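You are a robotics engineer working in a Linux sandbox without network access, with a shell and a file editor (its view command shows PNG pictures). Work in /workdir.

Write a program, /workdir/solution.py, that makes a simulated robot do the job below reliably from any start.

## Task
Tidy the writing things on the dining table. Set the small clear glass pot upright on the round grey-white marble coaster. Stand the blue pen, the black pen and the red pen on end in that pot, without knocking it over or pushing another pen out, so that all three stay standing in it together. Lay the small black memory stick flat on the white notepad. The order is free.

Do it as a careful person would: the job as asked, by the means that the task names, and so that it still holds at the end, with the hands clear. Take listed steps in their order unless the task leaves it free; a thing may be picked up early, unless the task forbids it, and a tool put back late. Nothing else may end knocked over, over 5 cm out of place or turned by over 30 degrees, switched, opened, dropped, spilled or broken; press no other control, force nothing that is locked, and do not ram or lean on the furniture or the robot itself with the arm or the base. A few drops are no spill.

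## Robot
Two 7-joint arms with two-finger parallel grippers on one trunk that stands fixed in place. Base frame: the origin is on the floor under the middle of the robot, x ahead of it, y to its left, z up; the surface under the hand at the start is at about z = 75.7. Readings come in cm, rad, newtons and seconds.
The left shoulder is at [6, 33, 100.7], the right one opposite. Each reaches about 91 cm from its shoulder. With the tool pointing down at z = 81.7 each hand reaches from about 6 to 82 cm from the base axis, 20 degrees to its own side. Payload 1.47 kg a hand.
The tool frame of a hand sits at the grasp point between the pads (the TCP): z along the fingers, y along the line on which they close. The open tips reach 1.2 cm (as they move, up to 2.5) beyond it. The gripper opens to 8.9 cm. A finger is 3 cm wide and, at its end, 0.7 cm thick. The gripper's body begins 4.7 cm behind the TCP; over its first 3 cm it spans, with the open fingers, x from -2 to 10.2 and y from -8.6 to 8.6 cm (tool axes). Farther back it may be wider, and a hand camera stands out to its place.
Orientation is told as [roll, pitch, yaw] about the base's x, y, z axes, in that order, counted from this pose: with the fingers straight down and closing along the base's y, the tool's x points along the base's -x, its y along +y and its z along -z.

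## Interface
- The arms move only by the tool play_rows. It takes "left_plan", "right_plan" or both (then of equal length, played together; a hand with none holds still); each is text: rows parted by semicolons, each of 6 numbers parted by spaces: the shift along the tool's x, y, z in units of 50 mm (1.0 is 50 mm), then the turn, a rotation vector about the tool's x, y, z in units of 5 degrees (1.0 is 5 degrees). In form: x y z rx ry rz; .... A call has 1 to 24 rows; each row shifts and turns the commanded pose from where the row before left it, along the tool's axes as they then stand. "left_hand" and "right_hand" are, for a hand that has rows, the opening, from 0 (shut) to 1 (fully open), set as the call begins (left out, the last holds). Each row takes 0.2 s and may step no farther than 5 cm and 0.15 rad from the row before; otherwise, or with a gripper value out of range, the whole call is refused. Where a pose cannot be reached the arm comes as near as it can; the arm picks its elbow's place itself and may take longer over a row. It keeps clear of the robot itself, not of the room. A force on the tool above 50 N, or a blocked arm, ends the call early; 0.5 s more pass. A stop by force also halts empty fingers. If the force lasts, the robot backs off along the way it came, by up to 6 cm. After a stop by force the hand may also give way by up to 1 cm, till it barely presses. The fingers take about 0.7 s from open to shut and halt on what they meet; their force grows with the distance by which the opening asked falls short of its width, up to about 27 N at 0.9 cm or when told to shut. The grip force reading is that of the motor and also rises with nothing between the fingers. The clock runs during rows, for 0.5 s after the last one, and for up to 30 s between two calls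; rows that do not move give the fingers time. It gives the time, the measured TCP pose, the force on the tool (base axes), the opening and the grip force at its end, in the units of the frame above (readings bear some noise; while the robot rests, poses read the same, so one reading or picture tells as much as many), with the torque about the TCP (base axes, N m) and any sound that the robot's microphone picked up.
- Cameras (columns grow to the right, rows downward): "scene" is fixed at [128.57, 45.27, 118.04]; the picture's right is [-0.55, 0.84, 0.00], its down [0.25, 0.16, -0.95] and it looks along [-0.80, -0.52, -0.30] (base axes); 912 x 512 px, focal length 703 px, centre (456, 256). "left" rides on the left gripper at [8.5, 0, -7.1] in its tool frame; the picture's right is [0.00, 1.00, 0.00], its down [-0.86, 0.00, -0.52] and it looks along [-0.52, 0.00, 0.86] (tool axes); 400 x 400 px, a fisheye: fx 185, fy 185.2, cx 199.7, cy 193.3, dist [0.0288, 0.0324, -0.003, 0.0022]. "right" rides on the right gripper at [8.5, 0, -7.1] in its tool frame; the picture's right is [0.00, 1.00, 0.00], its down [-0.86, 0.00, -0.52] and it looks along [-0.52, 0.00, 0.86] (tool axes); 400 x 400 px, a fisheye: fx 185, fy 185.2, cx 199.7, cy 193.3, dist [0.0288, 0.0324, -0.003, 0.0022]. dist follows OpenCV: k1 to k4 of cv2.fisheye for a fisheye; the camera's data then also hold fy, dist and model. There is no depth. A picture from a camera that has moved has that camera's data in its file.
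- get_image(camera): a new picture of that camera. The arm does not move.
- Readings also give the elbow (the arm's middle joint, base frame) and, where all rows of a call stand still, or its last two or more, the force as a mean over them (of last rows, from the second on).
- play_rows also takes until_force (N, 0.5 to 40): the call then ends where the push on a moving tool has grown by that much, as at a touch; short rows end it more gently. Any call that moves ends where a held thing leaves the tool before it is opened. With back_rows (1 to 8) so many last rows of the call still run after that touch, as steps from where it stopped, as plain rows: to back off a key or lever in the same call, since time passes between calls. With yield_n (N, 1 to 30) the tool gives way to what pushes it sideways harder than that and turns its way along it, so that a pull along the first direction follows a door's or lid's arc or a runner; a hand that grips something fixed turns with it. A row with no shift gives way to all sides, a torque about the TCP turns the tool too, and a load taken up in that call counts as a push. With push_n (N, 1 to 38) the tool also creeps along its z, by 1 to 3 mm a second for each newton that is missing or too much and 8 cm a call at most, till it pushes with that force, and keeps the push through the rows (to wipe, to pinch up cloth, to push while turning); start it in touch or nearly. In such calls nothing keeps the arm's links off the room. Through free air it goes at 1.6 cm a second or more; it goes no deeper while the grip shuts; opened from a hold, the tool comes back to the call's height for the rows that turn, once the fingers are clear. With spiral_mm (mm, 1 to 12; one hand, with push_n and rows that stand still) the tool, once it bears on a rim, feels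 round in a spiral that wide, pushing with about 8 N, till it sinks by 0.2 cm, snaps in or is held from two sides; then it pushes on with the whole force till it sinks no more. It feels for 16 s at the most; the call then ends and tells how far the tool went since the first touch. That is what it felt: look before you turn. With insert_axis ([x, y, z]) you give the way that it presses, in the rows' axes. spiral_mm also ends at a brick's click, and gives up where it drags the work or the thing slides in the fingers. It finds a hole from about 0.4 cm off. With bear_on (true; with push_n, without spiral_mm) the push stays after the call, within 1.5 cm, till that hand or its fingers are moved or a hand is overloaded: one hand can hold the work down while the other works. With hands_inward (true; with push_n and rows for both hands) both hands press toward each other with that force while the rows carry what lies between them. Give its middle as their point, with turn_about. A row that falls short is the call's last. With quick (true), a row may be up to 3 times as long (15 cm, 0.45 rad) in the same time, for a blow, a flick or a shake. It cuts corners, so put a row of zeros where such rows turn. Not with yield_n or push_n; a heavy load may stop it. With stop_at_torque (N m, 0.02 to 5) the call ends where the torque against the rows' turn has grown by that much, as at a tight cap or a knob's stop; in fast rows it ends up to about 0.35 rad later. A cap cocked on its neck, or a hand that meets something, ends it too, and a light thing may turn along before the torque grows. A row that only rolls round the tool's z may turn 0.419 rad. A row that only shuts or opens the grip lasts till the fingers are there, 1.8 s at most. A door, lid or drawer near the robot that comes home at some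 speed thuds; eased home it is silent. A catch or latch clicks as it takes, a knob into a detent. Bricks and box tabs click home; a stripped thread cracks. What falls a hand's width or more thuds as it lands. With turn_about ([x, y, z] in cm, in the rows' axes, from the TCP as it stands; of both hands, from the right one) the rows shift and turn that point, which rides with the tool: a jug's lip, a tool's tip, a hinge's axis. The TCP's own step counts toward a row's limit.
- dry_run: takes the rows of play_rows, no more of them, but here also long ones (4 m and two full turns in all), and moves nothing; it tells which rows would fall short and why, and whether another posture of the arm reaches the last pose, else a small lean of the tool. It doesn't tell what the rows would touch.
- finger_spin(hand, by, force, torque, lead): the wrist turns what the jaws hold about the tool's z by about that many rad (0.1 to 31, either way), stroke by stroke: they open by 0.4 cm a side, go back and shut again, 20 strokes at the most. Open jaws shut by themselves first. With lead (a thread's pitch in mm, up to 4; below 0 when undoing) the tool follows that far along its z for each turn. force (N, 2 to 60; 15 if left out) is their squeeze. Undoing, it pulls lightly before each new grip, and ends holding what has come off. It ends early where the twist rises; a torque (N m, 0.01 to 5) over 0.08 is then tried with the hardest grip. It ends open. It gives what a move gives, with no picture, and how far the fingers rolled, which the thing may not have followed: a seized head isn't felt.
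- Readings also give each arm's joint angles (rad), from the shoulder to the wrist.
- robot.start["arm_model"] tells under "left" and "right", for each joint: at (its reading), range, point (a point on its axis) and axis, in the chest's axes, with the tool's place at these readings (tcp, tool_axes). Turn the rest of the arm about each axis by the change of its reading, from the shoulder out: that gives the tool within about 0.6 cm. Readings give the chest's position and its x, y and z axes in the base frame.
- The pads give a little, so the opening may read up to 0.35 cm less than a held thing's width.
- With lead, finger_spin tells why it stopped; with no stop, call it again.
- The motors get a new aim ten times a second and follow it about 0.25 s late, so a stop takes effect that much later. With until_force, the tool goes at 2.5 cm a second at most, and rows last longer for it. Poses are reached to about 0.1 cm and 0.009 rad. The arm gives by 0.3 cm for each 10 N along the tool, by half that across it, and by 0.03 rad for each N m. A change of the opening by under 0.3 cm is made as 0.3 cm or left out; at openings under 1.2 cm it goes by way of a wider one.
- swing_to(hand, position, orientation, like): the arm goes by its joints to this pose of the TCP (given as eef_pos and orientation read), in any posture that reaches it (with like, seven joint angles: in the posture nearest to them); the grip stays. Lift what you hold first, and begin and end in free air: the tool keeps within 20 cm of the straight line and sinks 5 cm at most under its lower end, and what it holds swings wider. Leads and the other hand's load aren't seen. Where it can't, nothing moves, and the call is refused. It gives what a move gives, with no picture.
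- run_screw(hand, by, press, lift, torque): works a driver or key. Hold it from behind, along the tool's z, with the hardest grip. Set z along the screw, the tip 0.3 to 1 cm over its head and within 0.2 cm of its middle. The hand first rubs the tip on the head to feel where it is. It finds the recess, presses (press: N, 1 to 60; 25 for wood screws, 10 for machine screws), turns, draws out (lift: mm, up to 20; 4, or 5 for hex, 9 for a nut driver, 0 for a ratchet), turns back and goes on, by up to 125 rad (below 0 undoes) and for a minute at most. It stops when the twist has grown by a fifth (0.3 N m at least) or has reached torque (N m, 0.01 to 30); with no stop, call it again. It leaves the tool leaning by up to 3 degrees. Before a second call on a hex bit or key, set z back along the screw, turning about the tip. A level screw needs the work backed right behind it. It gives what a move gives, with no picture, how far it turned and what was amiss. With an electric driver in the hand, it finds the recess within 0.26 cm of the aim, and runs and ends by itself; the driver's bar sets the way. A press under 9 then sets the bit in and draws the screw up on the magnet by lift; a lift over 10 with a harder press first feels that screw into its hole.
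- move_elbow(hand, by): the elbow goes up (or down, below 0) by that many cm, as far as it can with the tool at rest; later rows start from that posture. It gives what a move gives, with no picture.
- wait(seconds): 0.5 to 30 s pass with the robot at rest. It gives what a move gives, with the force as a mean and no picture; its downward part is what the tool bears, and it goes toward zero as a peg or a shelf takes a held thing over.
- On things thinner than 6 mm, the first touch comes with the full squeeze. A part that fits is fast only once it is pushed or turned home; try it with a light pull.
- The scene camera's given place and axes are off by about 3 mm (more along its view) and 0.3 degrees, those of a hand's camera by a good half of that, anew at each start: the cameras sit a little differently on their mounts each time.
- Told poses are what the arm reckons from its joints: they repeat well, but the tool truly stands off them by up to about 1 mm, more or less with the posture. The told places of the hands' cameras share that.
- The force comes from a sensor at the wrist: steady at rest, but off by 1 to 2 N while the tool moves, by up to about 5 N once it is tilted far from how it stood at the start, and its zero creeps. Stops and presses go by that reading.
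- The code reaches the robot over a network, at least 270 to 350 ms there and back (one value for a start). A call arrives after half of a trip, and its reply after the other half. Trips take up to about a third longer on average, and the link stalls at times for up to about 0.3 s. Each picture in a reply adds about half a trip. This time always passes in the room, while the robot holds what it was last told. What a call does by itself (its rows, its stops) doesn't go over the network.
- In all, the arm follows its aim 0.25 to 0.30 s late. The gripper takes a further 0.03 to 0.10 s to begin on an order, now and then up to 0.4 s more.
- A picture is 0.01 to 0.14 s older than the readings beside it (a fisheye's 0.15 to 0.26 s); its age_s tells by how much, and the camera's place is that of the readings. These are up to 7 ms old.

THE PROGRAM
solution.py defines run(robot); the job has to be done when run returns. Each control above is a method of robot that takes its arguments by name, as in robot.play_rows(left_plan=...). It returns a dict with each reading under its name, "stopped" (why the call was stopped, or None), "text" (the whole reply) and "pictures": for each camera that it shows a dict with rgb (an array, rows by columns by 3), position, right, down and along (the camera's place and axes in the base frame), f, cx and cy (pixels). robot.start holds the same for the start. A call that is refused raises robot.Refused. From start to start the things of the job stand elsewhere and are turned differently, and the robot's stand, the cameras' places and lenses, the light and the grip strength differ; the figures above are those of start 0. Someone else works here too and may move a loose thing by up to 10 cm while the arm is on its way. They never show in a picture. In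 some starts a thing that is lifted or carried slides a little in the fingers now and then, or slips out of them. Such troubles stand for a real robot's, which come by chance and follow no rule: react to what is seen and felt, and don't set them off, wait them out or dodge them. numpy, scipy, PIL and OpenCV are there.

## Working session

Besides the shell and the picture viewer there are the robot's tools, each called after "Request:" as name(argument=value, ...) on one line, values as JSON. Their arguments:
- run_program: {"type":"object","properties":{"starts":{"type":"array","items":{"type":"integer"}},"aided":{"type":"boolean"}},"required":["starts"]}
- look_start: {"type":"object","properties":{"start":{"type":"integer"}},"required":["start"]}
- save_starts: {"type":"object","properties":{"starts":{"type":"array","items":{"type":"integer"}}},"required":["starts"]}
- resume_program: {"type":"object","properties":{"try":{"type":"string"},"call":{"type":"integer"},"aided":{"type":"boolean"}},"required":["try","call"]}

Start 0 reads:
time: 0.0
left_eef_pos: [37.08, 12.79, 113.47]
left_orientation: [0.002, 0.0, 0.0]
left_contact_force: [0.0, 0.0, 0.0]
left_moment: [0.0, 0.0, 0.0]
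left_gripper_width: 8.88
left_finger_force: 0.0
left_joint angles: [1.121, -0.377, -0.415, 1.895, -0.15, 1.595, -2.414]
left_elbow: [5.2, 39.59, 129.68]
right_eef_pos: [33.81, -19.77, 114.64]
right_orientation: [-0.004, -0.005, 0.005]
right_contact_force: [0.0, 0.0, 0.0]
right_moment: [0.0, 0.0, 0.0]
right_gripper_width: 8.88
right_finger_force: 0.0
right_joint angles: [1.182, -0.625, -0.457, 2.004, -0.271, 1.707, -2.382]
right_elbow: [3.09, -46.2, 127.19]
chest position: [0.0, 0.01, 100.7]
chest axes: [[1.0, -0.0003, 0.0], [0.0003, 1.0, 0.0], [0.0, 0.0, 1.0]]
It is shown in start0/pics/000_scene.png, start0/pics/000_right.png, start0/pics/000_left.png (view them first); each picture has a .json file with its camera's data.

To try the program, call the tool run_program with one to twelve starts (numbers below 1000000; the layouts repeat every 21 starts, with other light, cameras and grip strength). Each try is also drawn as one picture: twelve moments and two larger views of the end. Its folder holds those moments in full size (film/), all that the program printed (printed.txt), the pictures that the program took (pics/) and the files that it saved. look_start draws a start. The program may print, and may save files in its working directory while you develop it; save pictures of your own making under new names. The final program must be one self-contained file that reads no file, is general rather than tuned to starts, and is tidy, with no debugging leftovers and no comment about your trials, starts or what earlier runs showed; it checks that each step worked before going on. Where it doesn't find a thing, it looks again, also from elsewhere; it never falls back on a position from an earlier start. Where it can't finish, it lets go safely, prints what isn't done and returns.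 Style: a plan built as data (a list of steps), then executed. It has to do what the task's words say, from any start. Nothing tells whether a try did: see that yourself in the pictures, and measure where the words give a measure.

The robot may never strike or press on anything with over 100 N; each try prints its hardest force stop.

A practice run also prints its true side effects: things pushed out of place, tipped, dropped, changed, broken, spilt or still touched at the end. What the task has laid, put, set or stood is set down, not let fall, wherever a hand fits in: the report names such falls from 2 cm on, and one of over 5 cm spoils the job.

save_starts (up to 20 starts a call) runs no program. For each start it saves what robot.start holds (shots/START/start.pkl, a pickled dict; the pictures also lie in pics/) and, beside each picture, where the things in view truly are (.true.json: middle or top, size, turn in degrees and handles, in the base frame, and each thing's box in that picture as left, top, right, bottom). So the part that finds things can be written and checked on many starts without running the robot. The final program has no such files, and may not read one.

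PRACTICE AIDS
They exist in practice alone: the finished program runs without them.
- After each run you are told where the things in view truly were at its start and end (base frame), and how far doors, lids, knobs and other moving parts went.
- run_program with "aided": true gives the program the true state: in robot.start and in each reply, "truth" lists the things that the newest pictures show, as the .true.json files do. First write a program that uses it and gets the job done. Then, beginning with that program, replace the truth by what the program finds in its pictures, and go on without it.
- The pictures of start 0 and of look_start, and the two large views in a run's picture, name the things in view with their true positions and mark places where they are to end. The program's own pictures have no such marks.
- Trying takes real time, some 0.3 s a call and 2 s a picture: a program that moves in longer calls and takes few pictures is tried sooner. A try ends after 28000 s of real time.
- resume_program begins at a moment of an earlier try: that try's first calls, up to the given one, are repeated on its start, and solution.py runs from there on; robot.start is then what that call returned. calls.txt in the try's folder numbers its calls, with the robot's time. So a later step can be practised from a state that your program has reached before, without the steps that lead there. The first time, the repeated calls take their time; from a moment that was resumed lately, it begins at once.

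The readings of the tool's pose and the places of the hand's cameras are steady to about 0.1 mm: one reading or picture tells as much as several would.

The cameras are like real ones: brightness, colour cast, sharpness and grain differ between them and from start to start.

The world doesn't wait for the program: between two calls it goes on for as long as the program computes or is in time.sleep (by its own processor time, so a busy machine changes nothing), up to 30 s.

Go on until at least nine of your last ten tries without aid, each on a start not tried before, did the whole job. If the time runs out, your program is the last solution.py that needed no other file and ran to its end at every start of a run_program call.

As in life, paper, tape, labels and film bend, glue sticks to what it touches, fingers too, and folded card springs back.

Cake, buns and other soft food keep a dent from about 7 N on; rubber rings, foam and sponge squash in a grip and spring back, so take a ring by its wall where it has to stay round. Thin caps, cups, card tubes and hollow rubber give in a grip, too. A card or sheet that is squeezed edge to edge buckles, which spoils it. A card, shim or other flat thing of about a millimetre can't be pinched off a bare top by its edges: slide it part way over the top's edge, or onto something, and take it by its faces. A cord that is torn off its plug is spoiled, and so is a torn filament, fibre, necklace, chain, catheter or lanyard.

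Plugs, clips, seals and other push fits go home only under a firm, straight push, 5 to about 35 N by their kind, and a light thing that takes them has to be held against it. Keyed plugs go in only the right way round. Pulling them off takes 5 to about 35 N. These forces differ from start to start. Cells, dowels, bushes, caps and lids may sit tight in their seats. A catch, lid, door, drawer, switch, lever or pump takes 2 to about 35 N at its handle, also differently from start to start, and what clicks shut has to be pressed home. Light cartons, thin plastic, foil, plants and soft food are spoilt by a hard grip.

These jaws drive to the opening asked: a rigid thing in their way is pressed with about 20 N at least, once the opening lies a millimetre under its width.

```bash
cd /workdir; ls -laR . | head -50; cat start0/pics/*.json; nproc; free -g; python3 -c "import cv2, scipy, numpy; print(cv2.__version__, scipy.__version__, numpy.__version__)"; python3 --version; pip list 2>/dev/null
```

```text
.:
total 16
drwxr-xr-x  4 agent agent 4096 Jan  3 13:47 .
drwxr-xr-x 22 root  root  4096 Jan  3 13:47 ..
drwxr-xr-x  2 agent agent 4096 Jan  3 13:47 pics
drwxr-xr-x  3 agent agent 4096 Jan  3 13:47 start0

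./pics:
total 8
drwxr-xr-x 2 agent agent 4096 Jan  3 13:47 .
drwxr-xr-x 4 agent agent 4096 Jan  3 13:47 ..

./start0:
total 12
drwxr-xr-x 3 agent agent 4096 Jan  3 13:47 .
drwxr-xr-x 4 agent agent 4096 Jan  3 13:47 ..
drwxr-xr-x 2 agent agent 4096 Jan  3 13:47 pics

./start0/pics:
total 1324
drwxr-xr-x 2 agent agent   4096 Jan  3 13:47 .
drwxr-xr-x 3 agent agent   4096 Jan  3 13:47 ..
-rw-r--r-- 1 agent agent    268 Jan  1  1970 000_left.json
-rw-r--r-- 1 agent agent 246034 Jan  1  1970 000_left.png
-rw-r--r-- 1 agent agent    268 Jan  1  1970 000_right.json
-rw-r--r-- 1 agent agent 258868 Jan  1  1970 000_right.png
-rw-r--r-- 1 agent agent    194 Jan  1  1970 000_scene.json
-rw-r--r-- 1 agent agent 822114 Jan  1  1970 000_scene.png
{"position": [28.41, 12.76, 120.54], "right": [0.0009, 1.0, 0.0011], "down": [0.8555, -0.0013, 0.5179], "along": [0.5179, 0.0005, -0.8555], "f": 185.0, "cx": 199.7, "cy": 193.3, "fy": 185.2, "dist": [0.0288, 0.0324, -0.003, 0.0022], "model": "fisheye", "age_s": 0.234}{"position": [25.3, -19.78, 121.77], "right": [-0.0036, 1.0, -0.0039], "down": [0.853, 0.0051, 0.5218], "along": [0.5218, -0.0014, -0.853], "f": 185.0, "cx": 199.7, "cy": 193.3, "fy": 185.2, "dist": [0.0288, 0.0324, -0.003, 0.0022], "model": "fisheye", "age_s": 0.223}{"position": [128.57, 45.27, 118.04], "right": [-0.547, 0.8372, 0.0], "down": [0.2511, 0.164, -0.954], "along": [-0.7986, -0.5218, -0.2999], "f": 703.4, "cx": 456.0, "cy": 256.0, "age_s": 0.042}2
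               total        used        free      shared  buff/cache   available
Mem:               3           0           3           0           0           3
Swap:              0           0           0
4.12.0 1.16.1 2.3.5
Python 3.13.15
```

View /workdir/start0/pics/000_scene.png

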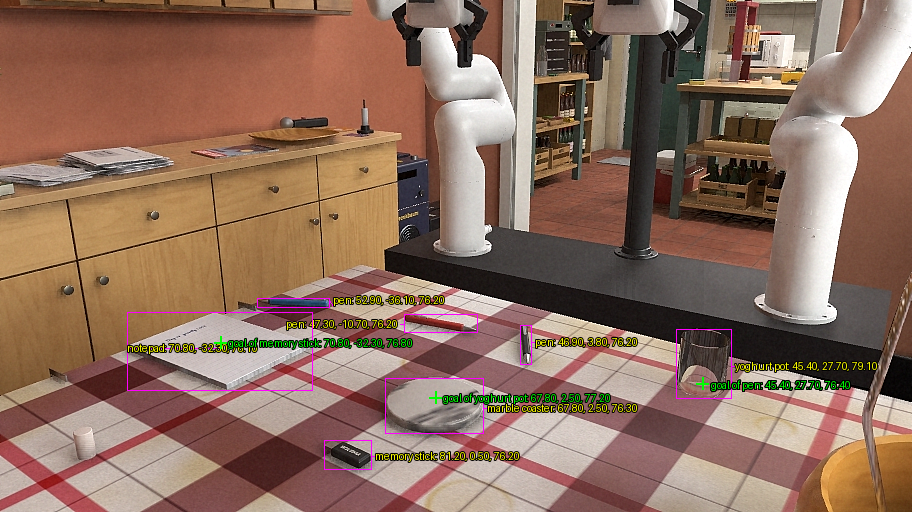

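View /workdir/start0/pics/000_right.png

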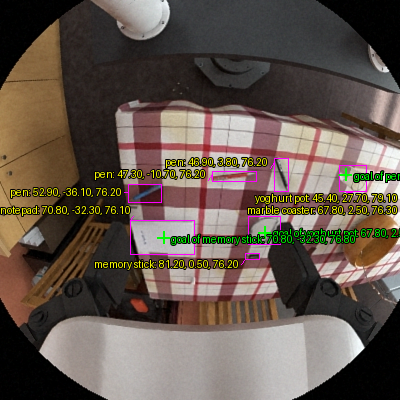

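View /workdir/start0/pics/000_left.png

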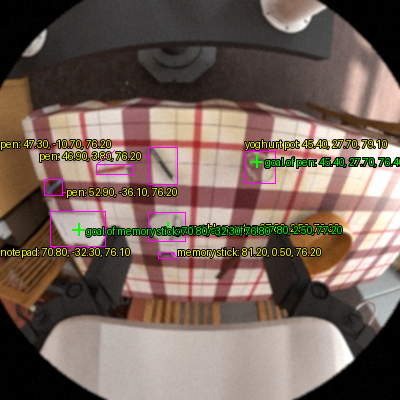

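Request:
save_starts(starts=[0,1,2,3,4,5,6,7,8,9,10,11,12,13,14,15,16,17,18,19])

```text
shots/0: start.pkl, pics/000_scene.true.json, pics/000_right.true.json, pics/000_left.true.json
shots/1: start.pkl, pics/000_scene.true.json, pics/000_right.true.json, pics/000_left.true.json
shots/2: start.pkl, pics/000_scene.true.json, pics/000_right.true.json, pics/000_left.true.json
shots/3: start.pkl, pics/000_scene.true.json, pics/000_right.true.json, pics/000_left.true.json
shots/4: start.pkl, pics/000_scene.true.json, pics/000_right.true.json, pics/000_left.true.json
shots/5: start.pkl, pics/000_scene.true.json, pics/000_right.true.json, pics/000_left.true.json
shots/6: start.pkl, pics/000_scene.true.json, pics/000_right.true.json, pics/000_left.true.json
shots/7: start.pkl, pics/000_scene.true.json, pics/000_right.true.json, pics/000_left.true.json
shots/8: start.pkl, pics/000_scene.true.json, pics/000_right.true.json, pics/000_left.true.json
shots/9: start.pkl, pics/000_scene.true.json, pics/000_right.true.json, pics/000_left.true.json
shots/10: start.pkl, pics/000_scene.true.json, pics/000_right.true.json, pics/000_left.true.json
shots/11: start.pkl, pics/000_scene.true.json, pics/000_right.true.json, pics/000_left.true.json
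shots/12: start.pkl, pics/000_scene.true.json, pics/000_right.true.json, pics/000_left.true.json
shots/13: start.pkl, pics/000_scene.true.json, pics/000_right.true.json, pics/000_left.true.json
shots/14: start.pkl, pics/000_scene.true.json, pics/000_right.true.json, pics/000_left.true.json
shots/15: start.pkl, pics/000_scene.true.json, pics/000_right.true.json, pics/000_left.true.json
shots/16: start.pkl, pics/000_scene.true.json, pics/000_right.true.json, pics/000_left.true.json
shots/17: start.pkl, pics/000_scene.true.json, pics/000_right.true.json, pics/000_left.true.json
shots/18: start.pkl, pics/000_scene.true.json, pics/000_right.true.json, pics/000_left.true.json
shots/19: start.pkl, pics/000_scene.true.json, pics/000_right.true.json, pics/000_left.true.json
```

```bash
cd /workdir; ls shots/0 shots/0/pics; cat shots/0/pics/000_scene.true.json; echo; python3 -c "
import pickle, numpy as np
s=pickle.load(open('shots/0/start.pkl','rb'))
for k,v in s.items():
    if k=='pictures':
        for c,p in v.items():
            print(c,{a:(b.shape if a=='rgb' else b) for a,b in p.items()})
    else: print(k,repr(v))
"
```

```text
shots/0:
pics
start.pkl

shots/0/pics:
000_left.json
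000_left.png
000_left.true.json
000_right.json
000_right.png
000_right.true.json
000_scene.json
000_scene.png
000_scene.true.json
{"time_s": 0.0, "things": [{"name": "yoghurt pot", "centre": [45.4, 27.7, 79.1], "size": [5.8, 5.8, 6.8], "yaw": 9.0, "tilt": 0, "foot_top_z": [75.7, 82.5], "box": [676, 329, 731, 398]}, {"name": "marble coaster", "centre": [67.8, 2.5, 76.3], "size": [11.6, 11.6, 1.2], "yaw": 70.0, "tilt": 0, "foot_top_z": [75.7, 76.9], "box": [385, 378, 483, 433]}, {"name": "pen", "centre": [52.9, -36.1, 76.2], "size": [12.0, 1.1, 1.1], "yaw": -63.0, "tilt": 0, "foot_top_z": [75.7, 76.8], "box": [257, 298, 329, 307]}, {"name": "pen", "centre": [46.9, 3.8, 76.2], "size": [12.0, 1.1, 1.1], "yaw": 30.0, "tilt": 0, "foot_top_z": [75.7, 76.8], "box": [520, 325, 531, 364]}, {"name": "pen", "centre": [47.3, -10.7, 76.2], "size": [12.0, 1.1, 1.1], "yaw": 98.0, "tilt": 0, "foot_top_z": [75.7, 76.8], "box": [404, 314, 477, 332]}, {"name": "memory stick", "centre": [81.2, 0.5, 76.2], "size": [5.5, 2.0, 1.0], "yaw": -93.0, "tilt": 0, "foot_top_z": [75.7, 76.7], "box": [324, 440, 371, 469]}, {"name": "notepad", "centre": [70.8, -32.3, 76.1], "size": [15.0, 21.0, 0.8], "yaw": 180.0, "tilt": 0, "foot_top_z": [75.7, 76.5], "box": [127, 312, 312, 390]}]}
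stopped None
text 'time: 0.0\nleft_eef_pos: [37.08, 12.79, 113.47]\nleft_orientation: [0.002, 0.0, 0.0]\nleft_contact_force: [0.0, 0.0, 0.0]\nleft_moment: [0.0, 0.0, 0.0]\nleft_gripper_width: 8.88\nleft_finger_force: 0.0\nleft_joint angles: [1.121, -0.377, -0.415, 1.895, -0.15, 1.595, -2.414]\nleft_elbow: [5.2, 39.59, 129.68]\nright_eef_pos: [33.81, -19.77, 114.64]\nright_orientation: [-0.004, -0.005, 0.005]\nright_contact_force: [0.0, 0.0, 0.0]\nright_moment: [0.0, 0.0, 0.0]\nright_gripper_width: 8.88\nright_finger_force: 0.0\nright_joint angles: [1.182, -0.625, -0.457, 2.004, -0.271, 1.707, -2.382]\nright_elbow: [3.09, -46.2, 127.19]\nchest position: [0.0, 0.01, 100.7]\nchest axes: [[1.0, -0.0003, 0.0], [0.0003, 1.0, 0.0], [0.0, 0.0, 1.0]]'
time 0.0
left_eef_pos [37.08, 12.79, 113.47]
left_orientation [0.002, 0.0, 0.0]
left_contact_force [0.0, 0.0, 0.0]
left_moment [0.0, 0.0, 0.0]
left_gripper_width 8.88
left_finger_force 0.0
left_joint angles [1.121, -0.377, -0.415, 1.895, -0.15, 1.595, -2.414]
left_elbow [5.2, 39.59, 129.68]
right_eef_pos [33.81, -19.77, 114.64]
right_orientation [-0.004, -0.005, 0.005]
right_contact_force [0.0, 0.0, 0.0]
right_moment [0.0, 0.0, 0.0]
right_gripper_width 8.88
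right_finger_force 0.0
right_joint angles [1.182, -0.625, -0.457, 2.004, -0.271, 1.707, -2.382]
right_elbow [3.09, -46.2, 127.19]
chest position [0.0, 0.01, 100.7]
chest axes [[1.0, -0.0003, 0.0], [0.0003, 1.0, 0.0], [0.0, 0.0, 1.0]]
scene {'position': array([128.57,  45.27, 118.04]), 'right': array([-0.547 ,  0.8372,  0.    ]), 'down': array([ 0.2511,  0.164 , -0.954 ]), 'along': array([-0.7986, -0.5218, -0.2999]), 'f': 703.4, 'cx': 456.0, 'cy': 256.0, 'age_s': 0.042, 'rgb': (512, 912, 3)}
right {'position': array([ 25.3 , -19.78, 121.77]), 'right': array([-0.0036,  1.    , -0.0039]), 'down': array([0.853 , 0.0051, 0.5218]), 'along': array([ 0.5218, -0.0014, -0.853 ]), 'f': 185.0, 'cx': 199.7, 'cy': 193.3, 'fy': 185.2, 'dist': array([ 0.0288,  0.0324, -0.003 ,  0.0022]), 'model': 'fisheye', 'age_s': 0.223, 'rgb': (400, 400, 3)}
left {'position': array([ 28.41,  12.76, 120.54]), 'right': array([9.0e-04, 1.0e+00, 1.1e-03]), 'down': array([ 0.8555, -0.0013,  0.5179]), 'along': array([ 5.179e-01,  5.000e-04, -8.555e-01]), 'f': 185.0, 'cx': 199.7, 'cy': 193.3, 'fy': 185.2, 'dist': array([ 0.0288,  0.0324, -0.003 ,  0.0022]), 'model': 'fisheye', 'age_s': 0.234, 'rgb': (400, 400, 3)}
arm_model {'left': {'at': [1.11963, -0.37699, -0.41574, 1.89525, -0.14975, 1.59436, -2.41449], 'range': [[-3.05433, 3.05433], [-2.02458, 2.05949], [-3.05433, 3.05433], [-0.05236, 3.15905], [-3.05433, 3.05433], [-1.65806, 3.10669], [-3.05433, 3.05433]], 'point': [[6.0, 33.0, 0.0], [6.0, 33.0, 0.0], [1.3, 42.71, 27.24], [5.15, 39.61, 29.01], [31.38, 17.84, 37.45], [31.38, 17.84, 37.45], [37.06, 12.8, 27.75]], 'axis': [[0.0, 0.0, -1.0], [0.9, 0.436, 0.0], [0.1605, -0.3313, -0.9298], [0.6595, 0.7368, -0.1487], [-0.7472, 0.6642, -0.0228], [0.6644, 0.7474, 0.0005], [0.0003, -0.0009, 1.0]], 'slides': [False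, False, False, False, False, False, False], 'tcp': [37.05, 12.81, 12.77], 'tool_axes': [[-1.0, -0.0005, 0.0003], [-0.0005, 1.0, 0.0009], [-0.0003, 0.0009, -1.0]]}, 'right': {'at': [1.18124, -0.6257, -0.45763, 2.00381, -0.27018, 1.70763, -2.38307], 'range': [[-3.05433, 3.05433], [-2.02458, 2.05949], [-3.05433, 3.05433], [-0.05236, 3.15905], [-3.05433, 3.05433], [-1.65806, 3.10669], [-3.05433, 3.05433]], 'point': [[6.0, -33.0, 0.0], [6.0, -33.0, 0.0], [-0.52, -48.87, 23.75], [3.08, -46.22, 26.51], [28.23, -24.91, 38.61], [28.23, -24.91, 38.61], [33.76, -19.69, 28.91]], 'axis': [[0.0, 0.0, 1.0], [-0.9251, 0.3798, 0.0], [-0.2224, -0.5418, 0.8106], [-0.6939, 0.672, 0.2587], [0.715, 0.6856, 0.1368], [-0.6915, 0.7223, -0.0058], [0.0044, -0.0039, -1.0]], 'slides': [False, False, False, False, False, False, False], 'tcp': [33.83, -19.75, 13.93], 'tool_axes': [[-1.0, -0.0051, -0.0044], [-0.0051, 1.0, -0.0039], [0.0044, -0.0039, -1.0]]}}
```

Request:
save_starts(starts=[20,21,22,23,24,25,26,27,28,29,30,31,32,33,34,35,36,37,38,39])

```text
shots/20: start.pkl, pics/000_scene.true.json, pics/000_right.true.json, pics/000_left.true.json
shots/21: start.pkl, pics/000_scene.true.json, pics/000_right.true.json, pics/000_left.true.json
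shots/22: start.pkl, pics/000_scene.true.json, pics/000_right.true.json, pics/000_left.true.json
shots/23: start.pkl, pics/000_scene.true.json, pics/000_right.true.json, pics/000_left.true.json
shots/24: start.pkl, pics/000_scene.true.json, pics/000_right.true.json, pics/000_left.true.json
shots/25: start.pkl, pics/000_scene.true.json, pics/000_right.true.json, pics/000_left.true.json
shots/26: start.pkl, pics/000_scene.true.json, pics/000_right.true.json, pics/000_left.true.json
shots/27: start.pkl, pics/000_scene.true.json, pics/000_right.true.json, pics/000_left.true.json
shots/28: start.pkl, pics/000_scene.true.json, pics/000_right.true.json, pics/000_left.true.json
shots/29: start.pkl, pics/000_scene.true.json, pics/000_right.true.json, pics/000_left.true.json
shots/30: start.pkl, pics/000_scene.true.json, pics/000_right.true.json, pics/000_left.true.json
shots/31: start.pkl, pics/000_scene.true.json, pics/000_right.true.json, pics/000_left.true.json
shots/32: start.pkl, pics/000_scene.true.json, pics/000_right.true.json, pics/000_left.true.json
shots/33: start.pkl, pics/000_scene.true.json, pics/000_right.true.json, pics/000_left.true.json
shots/34: start.pkl, pics/000_scene.true.json, pics/000_right.true.json, pics/000_left.true.json
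shots/35: start.pkl, pics/000_scene.true.json, pics/000_right.true.json, pics/000_left.true.json
shots/36: start.pkl, pics/000_scene.true.json, pics/000_right.true.json, pics/000_left.true.json
shots/37: start.pkl, pics/000_scene.true.json, pics/000_right.true.json, pics/000_left.true.json
shots/38: start.pkl, pics/000_scene.true.json, pics/000_right.true.json, pics/000_left.true.json
shots/39: start.pkl, pics/000_scene.true.json, pics/000_right.true.json, pics/000_left.true.json
```

```bash
cd /workdir; python3 -c "
import pickle, json, numpy as np
for i in range(23):
    s=pickle.load(open(f'shots/{i}/start.pkl','rb'))
    print(i, 'L',s['left_eef_pos'],'R',s['right_eef_pos'],'cam',s['pictures']['scene']['position'],s['pictures']['scene']['along'],s['pictures']['scene']['f'], s['chest position'])
    seen={}
    for c in ['scene','left','right']:
        for t in json.load(open(f'shots/{i}/pics/000_{c}.true.json'))['things']:
            seen.setdefault((t['name'],tuple(t['centre'])),(t,[]))[1].append(c[0])
    for k,(t,cs) in seen.items(): print('    ',t['name'],t['centre'],t['size'],t['yaw'],t['tilt'],t['foot_top_z'],''.join(cs))
"
```

```text
0 L [37.08, 12.79, 113.47] R [33.81, -19.77, 114.64] cam [128.57  45.27 118.04] [-0.7986 -0.5218 -0.2999] 703.4 [0.0, 0.01, 100.7]
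     yoghurt pot [45.4, 27.7, 79.1] [5.8, 5.8, 6.8] 9.0 0 [75.7, 82.5] slr
     marble coaster [67.8, 2.5, 76.3] [11.6, 11.6, 1.2] 70.0 0 [75.7, 76.9] slr
     pen [52.9, -36.1, 76.2] [12.0, 1.1, 1.1] -63.0 0 [75.7, 76.8] slr
     pen [46.9, 3.8, 76.2] [12.0, 1.1, 1.1] 30.0 0 [75.7, 76.8] slr
     pen [47.3, -10.7, 76.2] [12.0, 1.1, 1.1] 98.0 0 [75.7, 76.8] slr
     memory stick [81.2, 0.5, 76.2] [5.5, 2.0, 1.0] -93.0 0 [75.7, 76.7] slr
     notepad [70.8, -32.3, 76.1] [15.0, 21.0, 0.8] 180.0 0 [75.7, 76.5] slr
1 L [39.37, 24.26, 110.9] R [37.65, -10.53, 114.26] cam [118.76 -30.12 126.32] [-0.8346  0.3329 -0.4389] 594.9 [-0.01, -0.01, 100.71]
     yoghurt pot [50.4, 32.9, 79.1] [5.8, 5.8, 6.8] 74.0 0 [75.7, 82.5] slr
     marble coaster [46.4, 15.5, 76.3] [11.6, 11.6, 1.2] 158.0 0 [75.7, 76.9] slr
     pen [42.7, -29.7, 76.2] [12.0, 1.1, 1.1] 89.0 0 [75.7, 76.8] slr
     pen [31.9, 21.8, 76.2] [12.0, 1.1, 1.1] -68.0 0 [75.7, 76.8] slr
     pen [35.4, -20.3, 76.2] [12.0, 1.1, 1.1] 10.0 0 [75.7, 76.8] slr
     memory stick [69.1, 6.3, 76.2] [5.5, 2.0, 1.0] -88.0 0 [75.7, 76.7] slr
     notepad [55.4, -21.2, 76.1] [15.0, 21.0, 0.8] 7.0 0 [75.7, 76.5] slr
2 L [38.09, 26.28, 109.57] R [37.64, -10.81, 109.14] cam [112.77  53.47 126.66] [-0.6994 -0.5836 -0.4126] 703.4 [0.02, 0.01, 100.7]
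     yoghurt pot [33.3, 27.2, 79.1] [5.8, 5.8, 6.8] -3.0 0 [75.7, 82.5] slr
     marble coaster [56.7, 8.2, 76.3] [11.6, 11.6, 1.2] -74.0 0 [75.7, 76.9] slr
     pen [44.3, -6.7, 76.2] [12.0, 1.1, 1.1] -74.0 0 [75.7, 76.8] slr
     pen [39.6, 21.8, 76.2] [12.0, 1.1, 1.1] -177.0 0 [75.7, 76.8] slr
     pen [32.3, -2.3, 76.2] [12.0, 1.1, 1.1] 152.0 0 [75.7, 76.8] slr
     memory stick [69.8, 9.1, 76.2] [5.5, 2.0, 1.0] -88.0 0 [75.7, 76.7] slr
     notepad [62.4, -24.0, 76.1] [15.0, 21.0, 0.8] -125.0 0 [75.7, 76.5] slr
3 L [41.8, 19.8, 113.76] R [37.61, -10.91, 111.37] cam [ 94.8  -86.51 116.55] [-0.462   0.819  -0.3404] 581.1 [-0.0, 0.0, 100.71]
     yoghurt pot [60.9, 22.8, 79.1] [5.8, 5.8, 6.8] 62.0 0 [75.7, 82.5] slr
     marble coaster [57.4, 7.1, 76.3] [11.6, 11.6, 1.2] -64.0 0 [75.7, 76.9] slr
     pen [46.8, -16.1, 76.2] [12.0, 1.1, 1.1] -165.0 0 [75.7, 76.8] slr
     pen [35.2, 11.9, 76.2] [12.0, 1.1, 1.1] -53.0 0 [75.7, 76.8] slr
     pen [40.0, -6.1, 76.2] [12.0, 1.1, 1.1] 146.0 0 [75.7, 76.8] slr
     memory stick [73.6, 6.8, 76.2] [5.5, 2.0, 1.0] -85.0 0 [75.7, 76.7] slr
     notepad [67.6, -26.3, 76.1] [15.0, 21.0, 0.8] -139.0 0 [75.7, 76.5] slr
4 L [34.48, 61.18, 107.24] R [44.58, -12.47, 104.43] cam [ 86.55 107.15 128.44] [-0.3972 -0.8469 -0.3536] 703.4 [0.0, -0.0, 100.68]
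     yoghurt pot [70.4, 29.4, 79.1] [5.8, 5.8, 6.8] -10.0 0 [75.7, 82.5] slr
     marble coaster [64.1, 0.6, 76.3] [11.6, 11.6, 1.2] 21.0 0 [75.7, 76.9] slr
     pen [49.6, -32.0, 76.2] [12.0, 1.1, 1.1] -170.0 0 [75.7, 76.8] slr
     pen [41.1, 20.0, 76.2] [12.0, 1.1, 1.1] -66.0 0 [75.7, 76.8] slr
     pen [43.5, -5.3, 76.2] [12.0, 1.1, 1.1] -134.0 0 [75.7, 76.8] slr
     memory stick [78.5, 1.5, 76.2] [5.5, 2.0, 1.0] -96.0 0 [75.7, 76.7] slr
     notepad [71.8, -30.3, 76.1] [15.0, 21.0, 0.8] 127.0 0 [75.7, 76.5] slr
5 L [44.95, 28.92, 110.46] R [37.73, -10.37, 111.45] cam [ 90.35 -76.33 110.77] [-0.4067  0.8707 -0.2766] 607.5 [-0.01, -0.0, 100.7]
     yoghurt pot [67.7, 31.9, 79.1] [5.8, 5.8, 6.8] -74.0 0 [75.7, 82.5] slr
     marble coaster [63.0, 17.3, 76.3] [11.6, 11.6, 1.2] -67.0 0 [75.7, 76.9] slr
     pen [65.6, -26.3, 76.2] [12.0, 1.1, 1.1] -10.0 0 [75.7, 76.8] slr
     pen [49.0, 35.8, 76.2] [12.0, 1.1, 1.1] 155.0 0 [75.7, 76.8] slr
     pen [63.2, 5.0, 76.2] [12.0, 1.1, 1.1] 13.0 0 [75.7, 76.8] slr
     memory stick [75.2, 3.6, 76.2] [5.5, 2.0, 1.0] -95.0 0 [75.7, 76.7] slr
     notepad [72.5, -17.1, 76.1] [15.0, 21.0, 0.8] -95.0 0 [75.7, 76.5] slr
6 L [39.66, 23.94, 103.98] R [45.42, -8.84, 104.6] cam [  9.78  89.3  111.51] [ 0.3429 -0.9137 -0.218 ] 703.4 [-0.0, 0.01, 100.7]
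     yoghurt pot [44.6, 33.4, 79.1] [5.8, 5.8, 6.8] -119.0 0 [75.7, 82.5] slr
     marble coaster [55.0, 6.2, 76.3] [11.6, 11.6, 1.2] 96.0 0 [75.7, 76.9] slr
     pen [64.5, -27.6, 76.2] [12.0, 1.1, 1.1] 15.0 0 [75.7, 76.8] slr
     pen [32.0, 25.7, 76.2] [12.0, 1.1, 1.1] -149.0 0 [75.7, 76.8] slr
     pen [39.6, -7.4, 76.2] [12.0, 1.1, 1.1] 85.0 0 [75.7, 76.8] slr
     memory stick [73.4, 10.6, 76.2] [5.5, 2.0, 1.0] -83.0 0 [75.7, 76.7] slr
     notepad [76.6, -15.4, 76.1] [15.0, 21.0, 0.8] 99.0 0 [75.7, 76.5] slr
7 L [35.8, 15.68, 110.85] R [36.65, -13.69, 110.11] cam [ 84.21  77.29 120.62] [-0.3874 -0.8605 -0.3308] 703.4 [0.01, 0.0, 100.7]
     yoghurt pot [44.4, 10.0, 79.1] [5.8, 5.8, 6.8] 100.0 0 [75.7, 82.5] slr
     marble coaster [56.9, 9.6, 76.3] [11.6, 11.6, 1.2] -7.0 0 [75.7, 76.9] slr
     pen [60.0, -20.3, 76.2] [12.0, 1.1, 1.1] 113.0 0 [75.7, 76.8] slr
     pen [37.5, 19.7, 76.2] [12.0, 1.1, 1.1] 10.0 0 [75.7, 76.8] slr
     pen [27.9, 3.5, 76.2] [12.0, 1.1, 1.1] 161.0 0 [75.7, 76.8] slr
     memory stick [71.9, 11.8, 76.2] [5.5, 2.0, 1.0] -83.0 0 [75.7, 76.7] slr
     notepad [74.7, -17.0, 76.1] [15.0, 21.0, 0.8] 0.0 0 [75.7, 76.5] slr
8 L [45.09, 66.68, 101.6] R [36.85, -13.27, 109.66] cam [ 93.21 -85.27 137.22] [-0.4657  0.6858 -0.5592] 466.0 [0.0, 0.0, 100.69]
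     yoghurt pot [55.3, 31.7, 79.1] [5.8, 5.8, 6.8] 140.0 0 [75.7, 82.5] slr
     marble coaster [60.9, -2.4, 76.3] [11.6, 11.6, 1.2] 150.0 0 [75.7, 76.9] slr
     pen [53.4, -35.1, 76.2] [12.0, 1.1, 1.1] -174.0 0 [75.7, 76.8] slr
     pen [41.5, 9.7, 76.2] [12.0, 1.1, 1.1] 67.0 0 [75.7, 76.8] slr
     pen [29.3, -22.1, 76.2] [12.0, 1.1, 1.1] -171.0 0 [75.7, 76.8] slr
     memory stick [75.8, -0.8, 76.2] [5.5, 2.0, 1.0] -96.0 0 [75.7, 76.7] slr
     notepad [73.9, -30.4, 76.1] [15.0, 21.0, 0.8] 35.0 0 [75.7, 76.5] slr
     fruit bowl [72.4, 54.6, 94.0] [27.4, 26.7, 36.7] -61.0 0 [75.7, 112.4] slr
9 L [40.1, 23.05, 109.61] R [35.98, -15.49, 109.87] cam [127.95 -55.8  125.97] [-0.7655  0.4653 -0.4443] 538.2 [-0.0, -0.0, 100.71]
     yoghurt pot [53.3, 27.0, 79.1] [5.8, 5.8, 6.8] 23.0 0 [75.7, 82.5] slr
     marble coaster [51.6, 6.1, 76.3] [11.6, 11.6, 1.2] 51.0 0 [75.7, 76.9] slr
     pen [48.7, -35.1, 76.2] [12.0, 1.1, 1.1] -96.0 0 [75.7, 76.8] slr
     pen [37.9, 25.2, 76.2] [12.0, 1.1, 1.1] -29.0 0 [75.7, 76.8] slr
     pen [31.4, -0.5, 76.2] [12.0, 1.1, 1.1] -107.0 0 [75.7, 76.8] slr
     memory stick [73.6, -3.9, 76.2] [5.5, 2.0, 1.0] -91.0 0 [75.7, 76.7] slr
     notepad [66.6, -34.9, 76.1] [15.0, 21.0, 0.8] 51.0 0 [75.7, 76.5] slr
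10 L [35.85, 29.3, 111.97] R [45.77, -6.9, 113.82] cam [ 23.8   95.78 119.61] [ 0.1649 -0.94   -0.2986] 703.4 [-0.01, 0.0, 100.7]
     yoghurt pot [55.6, 33.7, 79.1] [5.8, 5.8, 6.8] 174.0 0 [75.7, 82.5] slr
     marble coaster [59.2, 13.6, 76.3] [11.6, 11.6, 1.2] 13.0 0 [75.7, 76.9] slr
     pen [46.5, -9.4, 76.2] [12.0, 1.1, 1.1] 5.0 0 [75.7, 76.8] slr
     pen [41.2, 13.2, 76.2] [12.0, 1.1, 1.1] 155.0 0 [75.7, 76.8] slr
     pen [31.7, 2.1, 76.2] [12.0, 1.1, 1.1] -84.0 0 [75.7, 76.8] slr
     memory stick [71.9, 15.0, 76.2] [5.5, 2.0, 1.0] -84.0 0 [75.7, 76.7] slr
     notepad [67.0, -13.3, 76.1] [15.0, 21.0, 0.8] 102.0 0 [75.7, 76.5] slr
11 L [42.57, 32.23, 105.17] R [43.65, -15.29, 106.8] cam [149.18 -61.06 149.21] [-0.746   0.4504 -0.4906] 703.4 [-0.02, -0.0, 100.71]
     yoghurt pot [53.3, 33.1, 79.1] [5.8, 5.8, 6.8] 121.0 0 [75.7, 82.5] slr
     marble coaster [60.7, 6.6, 76.3] [11.6, 11.6, 1.2] -88.0 0 [75.7, 76.9] slr
     pen [45.2, -30.2, 76.2] [12.0, 1.1, 1.1] 177.0 0 [75.7, 76.8] slr
     pen [45.2, 22.5, 76.2] [12.0, 1.1, 1.1] 99.0 0 [75.7, 76.8] slr
     pen [30.6, 19.8, 76.2] [12.0, 1.1, 1.1] -115.0 0 [75.7, 76.8] slr
     memory stick [73.4, 5.1, 76.2] [5.5, 2.0, 1.0] -94.0 0 [75.7, 76.7] slr
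     notepad [66.2, -23.1, 76.1] [15.0, 21.0, 0.8] -117.0 0 [75.7, 76.5] slr
12 L [33.9, 19.65, 113.66] R [37.83, -10.17, 109.12] cam [ 97.03  67.72 125.24] [-0.5255 -0.745  -0.411 ] 703.4 [-0.0, 0.0, 100.7]
     yoghurt pot [58.4, 20.3, 79.1] [5.8, 5.8, 6.8] -160.0 0 [75.7, 82.5] slr
     marble coaster [45.9, 11.9, 76.3] [11.6, 11.6, 1.2] 2.0 0 [75.7, 76.9] slr
     pen [44.6, -6.3, 76.2] [12.0, 1.1, 1.1] 55.0 0 [75.7, 76.8] slr
     pen [34.2, 21.6, 76.2] [12.0, 1.1, 1.1] 97.0 0 [75.7, 76.8] slr
     pen [32.9, 7.8, 76.2] [12.0, 1.1, 1.1] 90.0 0 [75.7, 76.8] slr
     memory stick [74.4, 10.2, 76.2] [5.5, 2.0, 1.0] -95.0 0 [75.7, 76.7] slr
     notepad [61.3, -18.1, 76.1] [15.0, 21.0, 0.8] -65.0 0 [75.7, 76.5] slr
13 L [35.38, 16.73, 109.42] R [43.19, -16.72, 105.51] cam [129.32  38.85 126.83] [-0.7814 -0.4885 -0.3884] 703.4 [0.0, -0.0, 100.7]
     yoghurt pot [54.8, 24.3, 79.1] [5.8, 5.8, 6.8] -149.0 0 [75.7, 82.5] slr
     marble coaster [59.6, -0.9, 76.3] [11.6, 11.6, 1.2] 82.0 0 [75.7, 76.9] slr
     pen [52.6, -23.6, 76.2] [12.0, 1.1, 1.1] 88.0 0 [75.7, 76.8] slr
     pen [43.4, 18.1, 76.2] [12.0, 1.1, 1.1] 168.0 0 [75.7, 76.8] slr
     pen [33.2, 7.8, 76.2] [12.0, 1.1, 1.1] 26.0 0 [75.7, 76.8] slr
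     memory stick [73.3, 0.2, 76.2] [5.5, 2.0, 1.0] -95.0 0 [75.7, 76.7] slr
     notepad [69.4, -30.9, 76.1] [15.0, 21.0, 0.8] -108.0 0 [75.7, 76.5] slr
14 L [39.49, 24.14, 105.82] R [37.68, -10.45, 109.03] cam [ 79.53 -80.65 119.98] [-0.3268  0.8708 -0.3673] 588.4 [0.03, -0.01, 100.71]
     yoghurt pot [60.4, 25.5, 79.1] [5.8, 5.8, 6.8] -126.0 0 [75.7, 82.5] slr
     marble coaster [46.3, 15.8, 76.3] [11.6, 11.6, 1.2] -174.0 0 [75.7, 76.9] slr
     pen [64.3, -26.6, 76.2] [12.0, 1.1, 1.1] 37.0 0 [75.7, 76.8] slr
     pen [42.3, 33.5, 76.2] [12.0, 1.1, 1.1] 21.0 0 [75.7, 76.8] slr
     pen [33.3, 7.3, 76.2] [12.0, 1.1, 1.1] 45.0 0 [75.7, 76.8] slr
     memory stick [74.3, 7.3, 76.2] [5.5, 2.0, 1.0] -92.0 0 [75.7, 76.7] slr
     notepad [72.7, -13.5, 76.1] [15.0, 21.0, 0.8] -92.0 0 [75.7, 76.5] slr
15 L [40.36, 22.64, 110.22] R [38.66, -6.18, 108.42] cam [127.38  35.6  131.08] [-0.8096 -0.3852 -0.4429] 703.4 [-0.0, -0.02, 100.7]
     yoghurt pot [37.6, 32.8, 79.1] [5.8, 5.8, 6.8] -107.0 0 [75.7, 82.5] slr
     marble coaster [61.2, 5.0, 76.3] [11.6, 11.6, 1.2] 169.0 0 [75.7, 76.9] slr
     pen [52.2, -29.4, 76.2] [12.0, 1.1, 1.1] 112.0 0 [75.7, 76.8] slr
     pen [39.8, 24.5, 76.2] [12.0, 1.1, 1.1] -159.0 0 [75.7, 76.8] slr
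     pen [29.3, 14.1, 76.2] [12.0, 1.1, 1.1] -86.0 0 [75.7, 76.8] slr
     memory stick [73.5, 7.3, 76.2] [5.5, 2.0, 1.0] -92.0 0 [75.7, 76.7] slr
     notepad [74.3, -16.9, 76.1] [15.0, 21.0, 0.8] 86.0 0 [75.7, 76.5] slr
16 L [44.95, 21.78, 108.37] R [35.31, -16.94, 110.05] cam [130.13 -53.64 133.83] [-0.7211  0.4525 -0.5246] 517.1 [-0.0, 0.01, 100.69]
     yoghurt pot [58.1, 25.3, 79.1] [5.8, 5.8, 6.8] 55.0 0 [75.7, 82.5] slr
     marble coaster [60.7, -5.6, 76.3] [11.6, 11.6, 1.2] -16.0 0 [75.7, 76.9] slr
     pen [51.8, -21.8, 76.2] [12.0, 1.1, 1.1] 69.0 0 [75.7, 76.8] slr
     pen [39.7, 10.8, 76.2] [12.0, 1.1, 1.1] -44.0 0 [75.7, 76.8] slr
     pen [38.1, -14.7, 76.2] [12.0, 1.1, 1.1] 136.0 0 [75.7, 76.8] slr
     memory stick [74.1, -3.5, 76.2] [5.5, 2.0, 1.0] -92.0 0 [75.7, 76.7] slr
     notepad [72.0, -33.4, 76.1] [15.0, 21.0, 0.8] 57.0 0 [75.7, 76.5] slr
17 L [38.07, 26.29, 106.29] R [43.52, -15.66, 105.93] cam [133.3  -39.74 112.38] [-0.8807  0.3866 -0.2737] 633.0 [0.01, 0.02, 100.7]
     yoghurt pot [65.0, 29.0, 79.1] [5.8, 5.8, 6.8] 58.0 0 [75.7, 82.5] slr
     marble coaster [62.0, 3.0, 76.3] [11.6, 11.6, 1.2] 100.0 0 [75.7, 76.9] slr
     pen [48.7, -8.2, 76.2] [12.0, 1.1, 1.1] 140.0 0 [75.7, 76.8] slr
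     pen [45.2, 26.0, 76.2] [12.0, 1.1, 1.1] 164.0 0 [75.7, 76.8] slr
     pen [39.4, 5.3, 76.2] [12.0, 1.1, 1.1] 171.0 0 [75.7, 76.8] slr
     memory stick [78.0, 1.1, 76.2] [5.5, 2.0, 1.0] -90.0 0 [75.7, 76.7] slr
     notepad [61.1, -29.9, 76.1] [15.0, 21.0, 0.8] -62.0 0 [75.7, 76.5] slr
18 L [44.55, 67.37, 101.63] R [36.22, -14.92, 109.05] cam [ 77.15 108.69 133.56] [-0.2762 -0.8814 -0.3832] 703.4 [0.0, 0.01, 100.71]
     yoghurt pot [63.6, 26.5, 79.1] [5.8, 5.8, 6.8] -8.0 0 [75.7, 82.5] slr
     marble coaster [42.5, -15.9, 76.3] [11.6, 11.6, 1.2] -109.0 0 [75.7, 76.9] slr
     pen [62.5, -37.5, 76.2] [12.0, 1.1, 1.1] 148.0 0 [75.7, 76.8] slr
     pen [44.2, 21.8, 76.2] [12.0, 1.1, 1.1] -46.0 0 [75.7, 76.8] slr
     pen [37.4, -1.7, 76.2] [12.0, 1.1, 1.1] -42.0 0 [75.7, 76.8] slr
     memory stick [74.4, -5.1, 76.2] [5.5, 2.0, 1.0] -93.0 0 [75.7, 76.7] slr
     notepad [72.2, -25.9, 76.1] [15.0, 21.0, 0.8] -93.0 0 [75.7, 76.5] slr
     fruit bowl [68.1, 50.0, 94.0] [27.4, 26.7, 36.7] -58.0 0 [75.7, 112.4] slr
19 L [34.79, 18.08, 114.08] R [45.35, -8.97, 103.77] cam [ 63.03 -96.72 132.75] [-0.1801  0.8666 -0.4655] 564.5 [-0.0, 0.0, 100.71]
     yoghurt pot [53.2, 29.1, 79.1] [5.8, 5.8, 6.8] -143.0 0 [75.7, 82.5] slr
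     marble coaster [57.1, 6.8, 76.3] [11.6, 11.6, 1.2] 93.0 0 [75.7, 76.9] slr
     pen [40.1, -14.8, 76.2] [12.0, 1.1, 1.1] -139.0 0 [75.7, 76.8] slr
     pen [32.8, 14.9, 76.2] [12.0, 1.1, 1.1] 169.0 0 [75.7, 76.8] slr
     pen [25.4, 4.4, 76.2] [12.0, 1.1, 1.1] -10.0 0 [75.7, 76.8] slr
     memory stick [69.0, 4.3, 76.2] [5.5, 2.0, 1.0] -89.0 0 [75.7, 76.7] slr
     notepad [68.5, -29.1, 76.1] [15.0, 21.0, 0.8] 16.0 0 [75.7, 76.5] slr
20 L [38.3, 26.08, 105.61] R [38.33, -8.03, 112.03] cam [123.34 -41.99 130.93] [-0.7603  0.414  -0.5005] 542.4 [-0.01, -0.01, 100.72]
     yoghurt pot [56.9, 30.7, 79.1] [5.8, 5.8, 6.8] 9.0 0 [75.7, 82.5] slr
     marble coaster [50.1, 2.9, 76.3] [11.6, 11.6, 1.2] -163.0 0 [75.7, 76.9] slr
     pen [39.0, -8.7, 76.2] [12.0, 1.1, 1.1] 168.0 0 [75.7, 76.8] slr
     pen [37.4, 27.0, 76.2] [12.0, 1.1, 1.1] 115.0 0 [75.7, 76.8] slr
     pen [31.2, 11.4, 76.2] [12.0, 1.1, 1.1] 29.0 0 [75.7, 76.8] slr
     memory stick [69.4, 2.9, 76.2] [5.5, 2.0, 1.0] -90.0 0 [75.7, 76.7] slr
     notepad [62.0, -26.8, 76.1] [15.0, 21.0, 0.8] 31.0 0 [75.7, 76.5] slr
21 L [36.67, 13.68, 108.75] R [42.61, -18.08, 106.86] cam [122.75  50.96 123.37] [-0.7454 -0.5588 -0.3634] 703.4 [-0.01, -0.02, 100.7]
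     yoghurt pot [45.4, 27.7, 79.1] [5.8, 5.8, 6.8] 9.0 0 [75.7, 82.5] slr
     marble coaster [67.8, 2.5, 76.3] [11.6, 11.6, 1.2] 70.0 0 [75.7, 76.9] slr
     pen [52.9, -36.1, 76.2] [12.0, 1.1, 1.1] -63.0 0 [75.7, 76.8] slr
     pen [46.9, 3.8, 76.2] [12.0, 1.1, 1.1] 30.0 0 [75.7, 76.8] slr
     pen [47.3, -10.7, 76.2] [12.0, 1.1, 1.1] 98.0 0 [75.7, 76.8] slr
     memory stick [81.2, 0.5, 76.2] [5.5, 2.0, 1.0] -93.0 0 [75.7, 76.7] slr
     notepad [70.8, -32.3, 76.1] [15.0, 21.0, 0.8] 180.0 0 [75.7, 76.5] slr
22 L [39.34, 24.37, 108.99] R [37.76, -10.33, 114.05] cam [ 99.15  58.57 129.93] [-0.6535 -0.6111 -0.4466] 681.9 [-0.0, -0.01, 100.71]
     yoghurt pot [50.4, 32.9, 79.1] [5.8, 5.8, 6.8] 74.0 0 [75.7, 82.5] slr
     marble coaster [46.4, 15.5, 76.3] [11.6, 11.6, 1.2] 158.0 0 [75.7, 76.9] slr
     pen [42.7, -29.7, 76.2] [12.0, 1.1, 1.1] 89.0 0 [75.7, 76.8] slr
     pen [31.9, 21.8, 76.2] [12.0, 1.1, 1.1] -68.0 0 [75.7, 76.8] slr
     pen [35.4, -20.3, 76.2] [12.0, 1.1, 1.1] 10.0 0 [75.7, 76.8] slr
     memory stick [69.1, 6.3, 76.2] [5.5, 2.0, 1.0] -88.0 0 [75.7, 76.7] slr
     notepad [55.4, -21.2, 76.1] [15.0, 21.0, 0.8] 7.0 0 [75.7, 76.5] slr
```

```bash
cd /workdir; mkdir -p v; cat > mont.py <<'E'
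import pickle, numpy as np, cv2, sys
def load(i): return pickle.load(open(f'shots/{i}/start.pkl','rb'))
for g in range(4):
    ims=[load(i)['pictures']['scene']['rgb'] for i in range(g*6,g*6+6)]
    for k,im in enumerate(ims):
        ims[k]=im.copy(); cv2.putText(ims[k],str(g*6+k),(10,30),0,1,(0,255,0),2)
    m=np.vstack([np.hstack(ims[r*2:r*2+2]) for r in range(3)])
    cv2.imwrite(f'v/sc{g}.jpg',m[:,:,::-1],[1,92])
E
python3 mont.py
```

```text
(no output)
```

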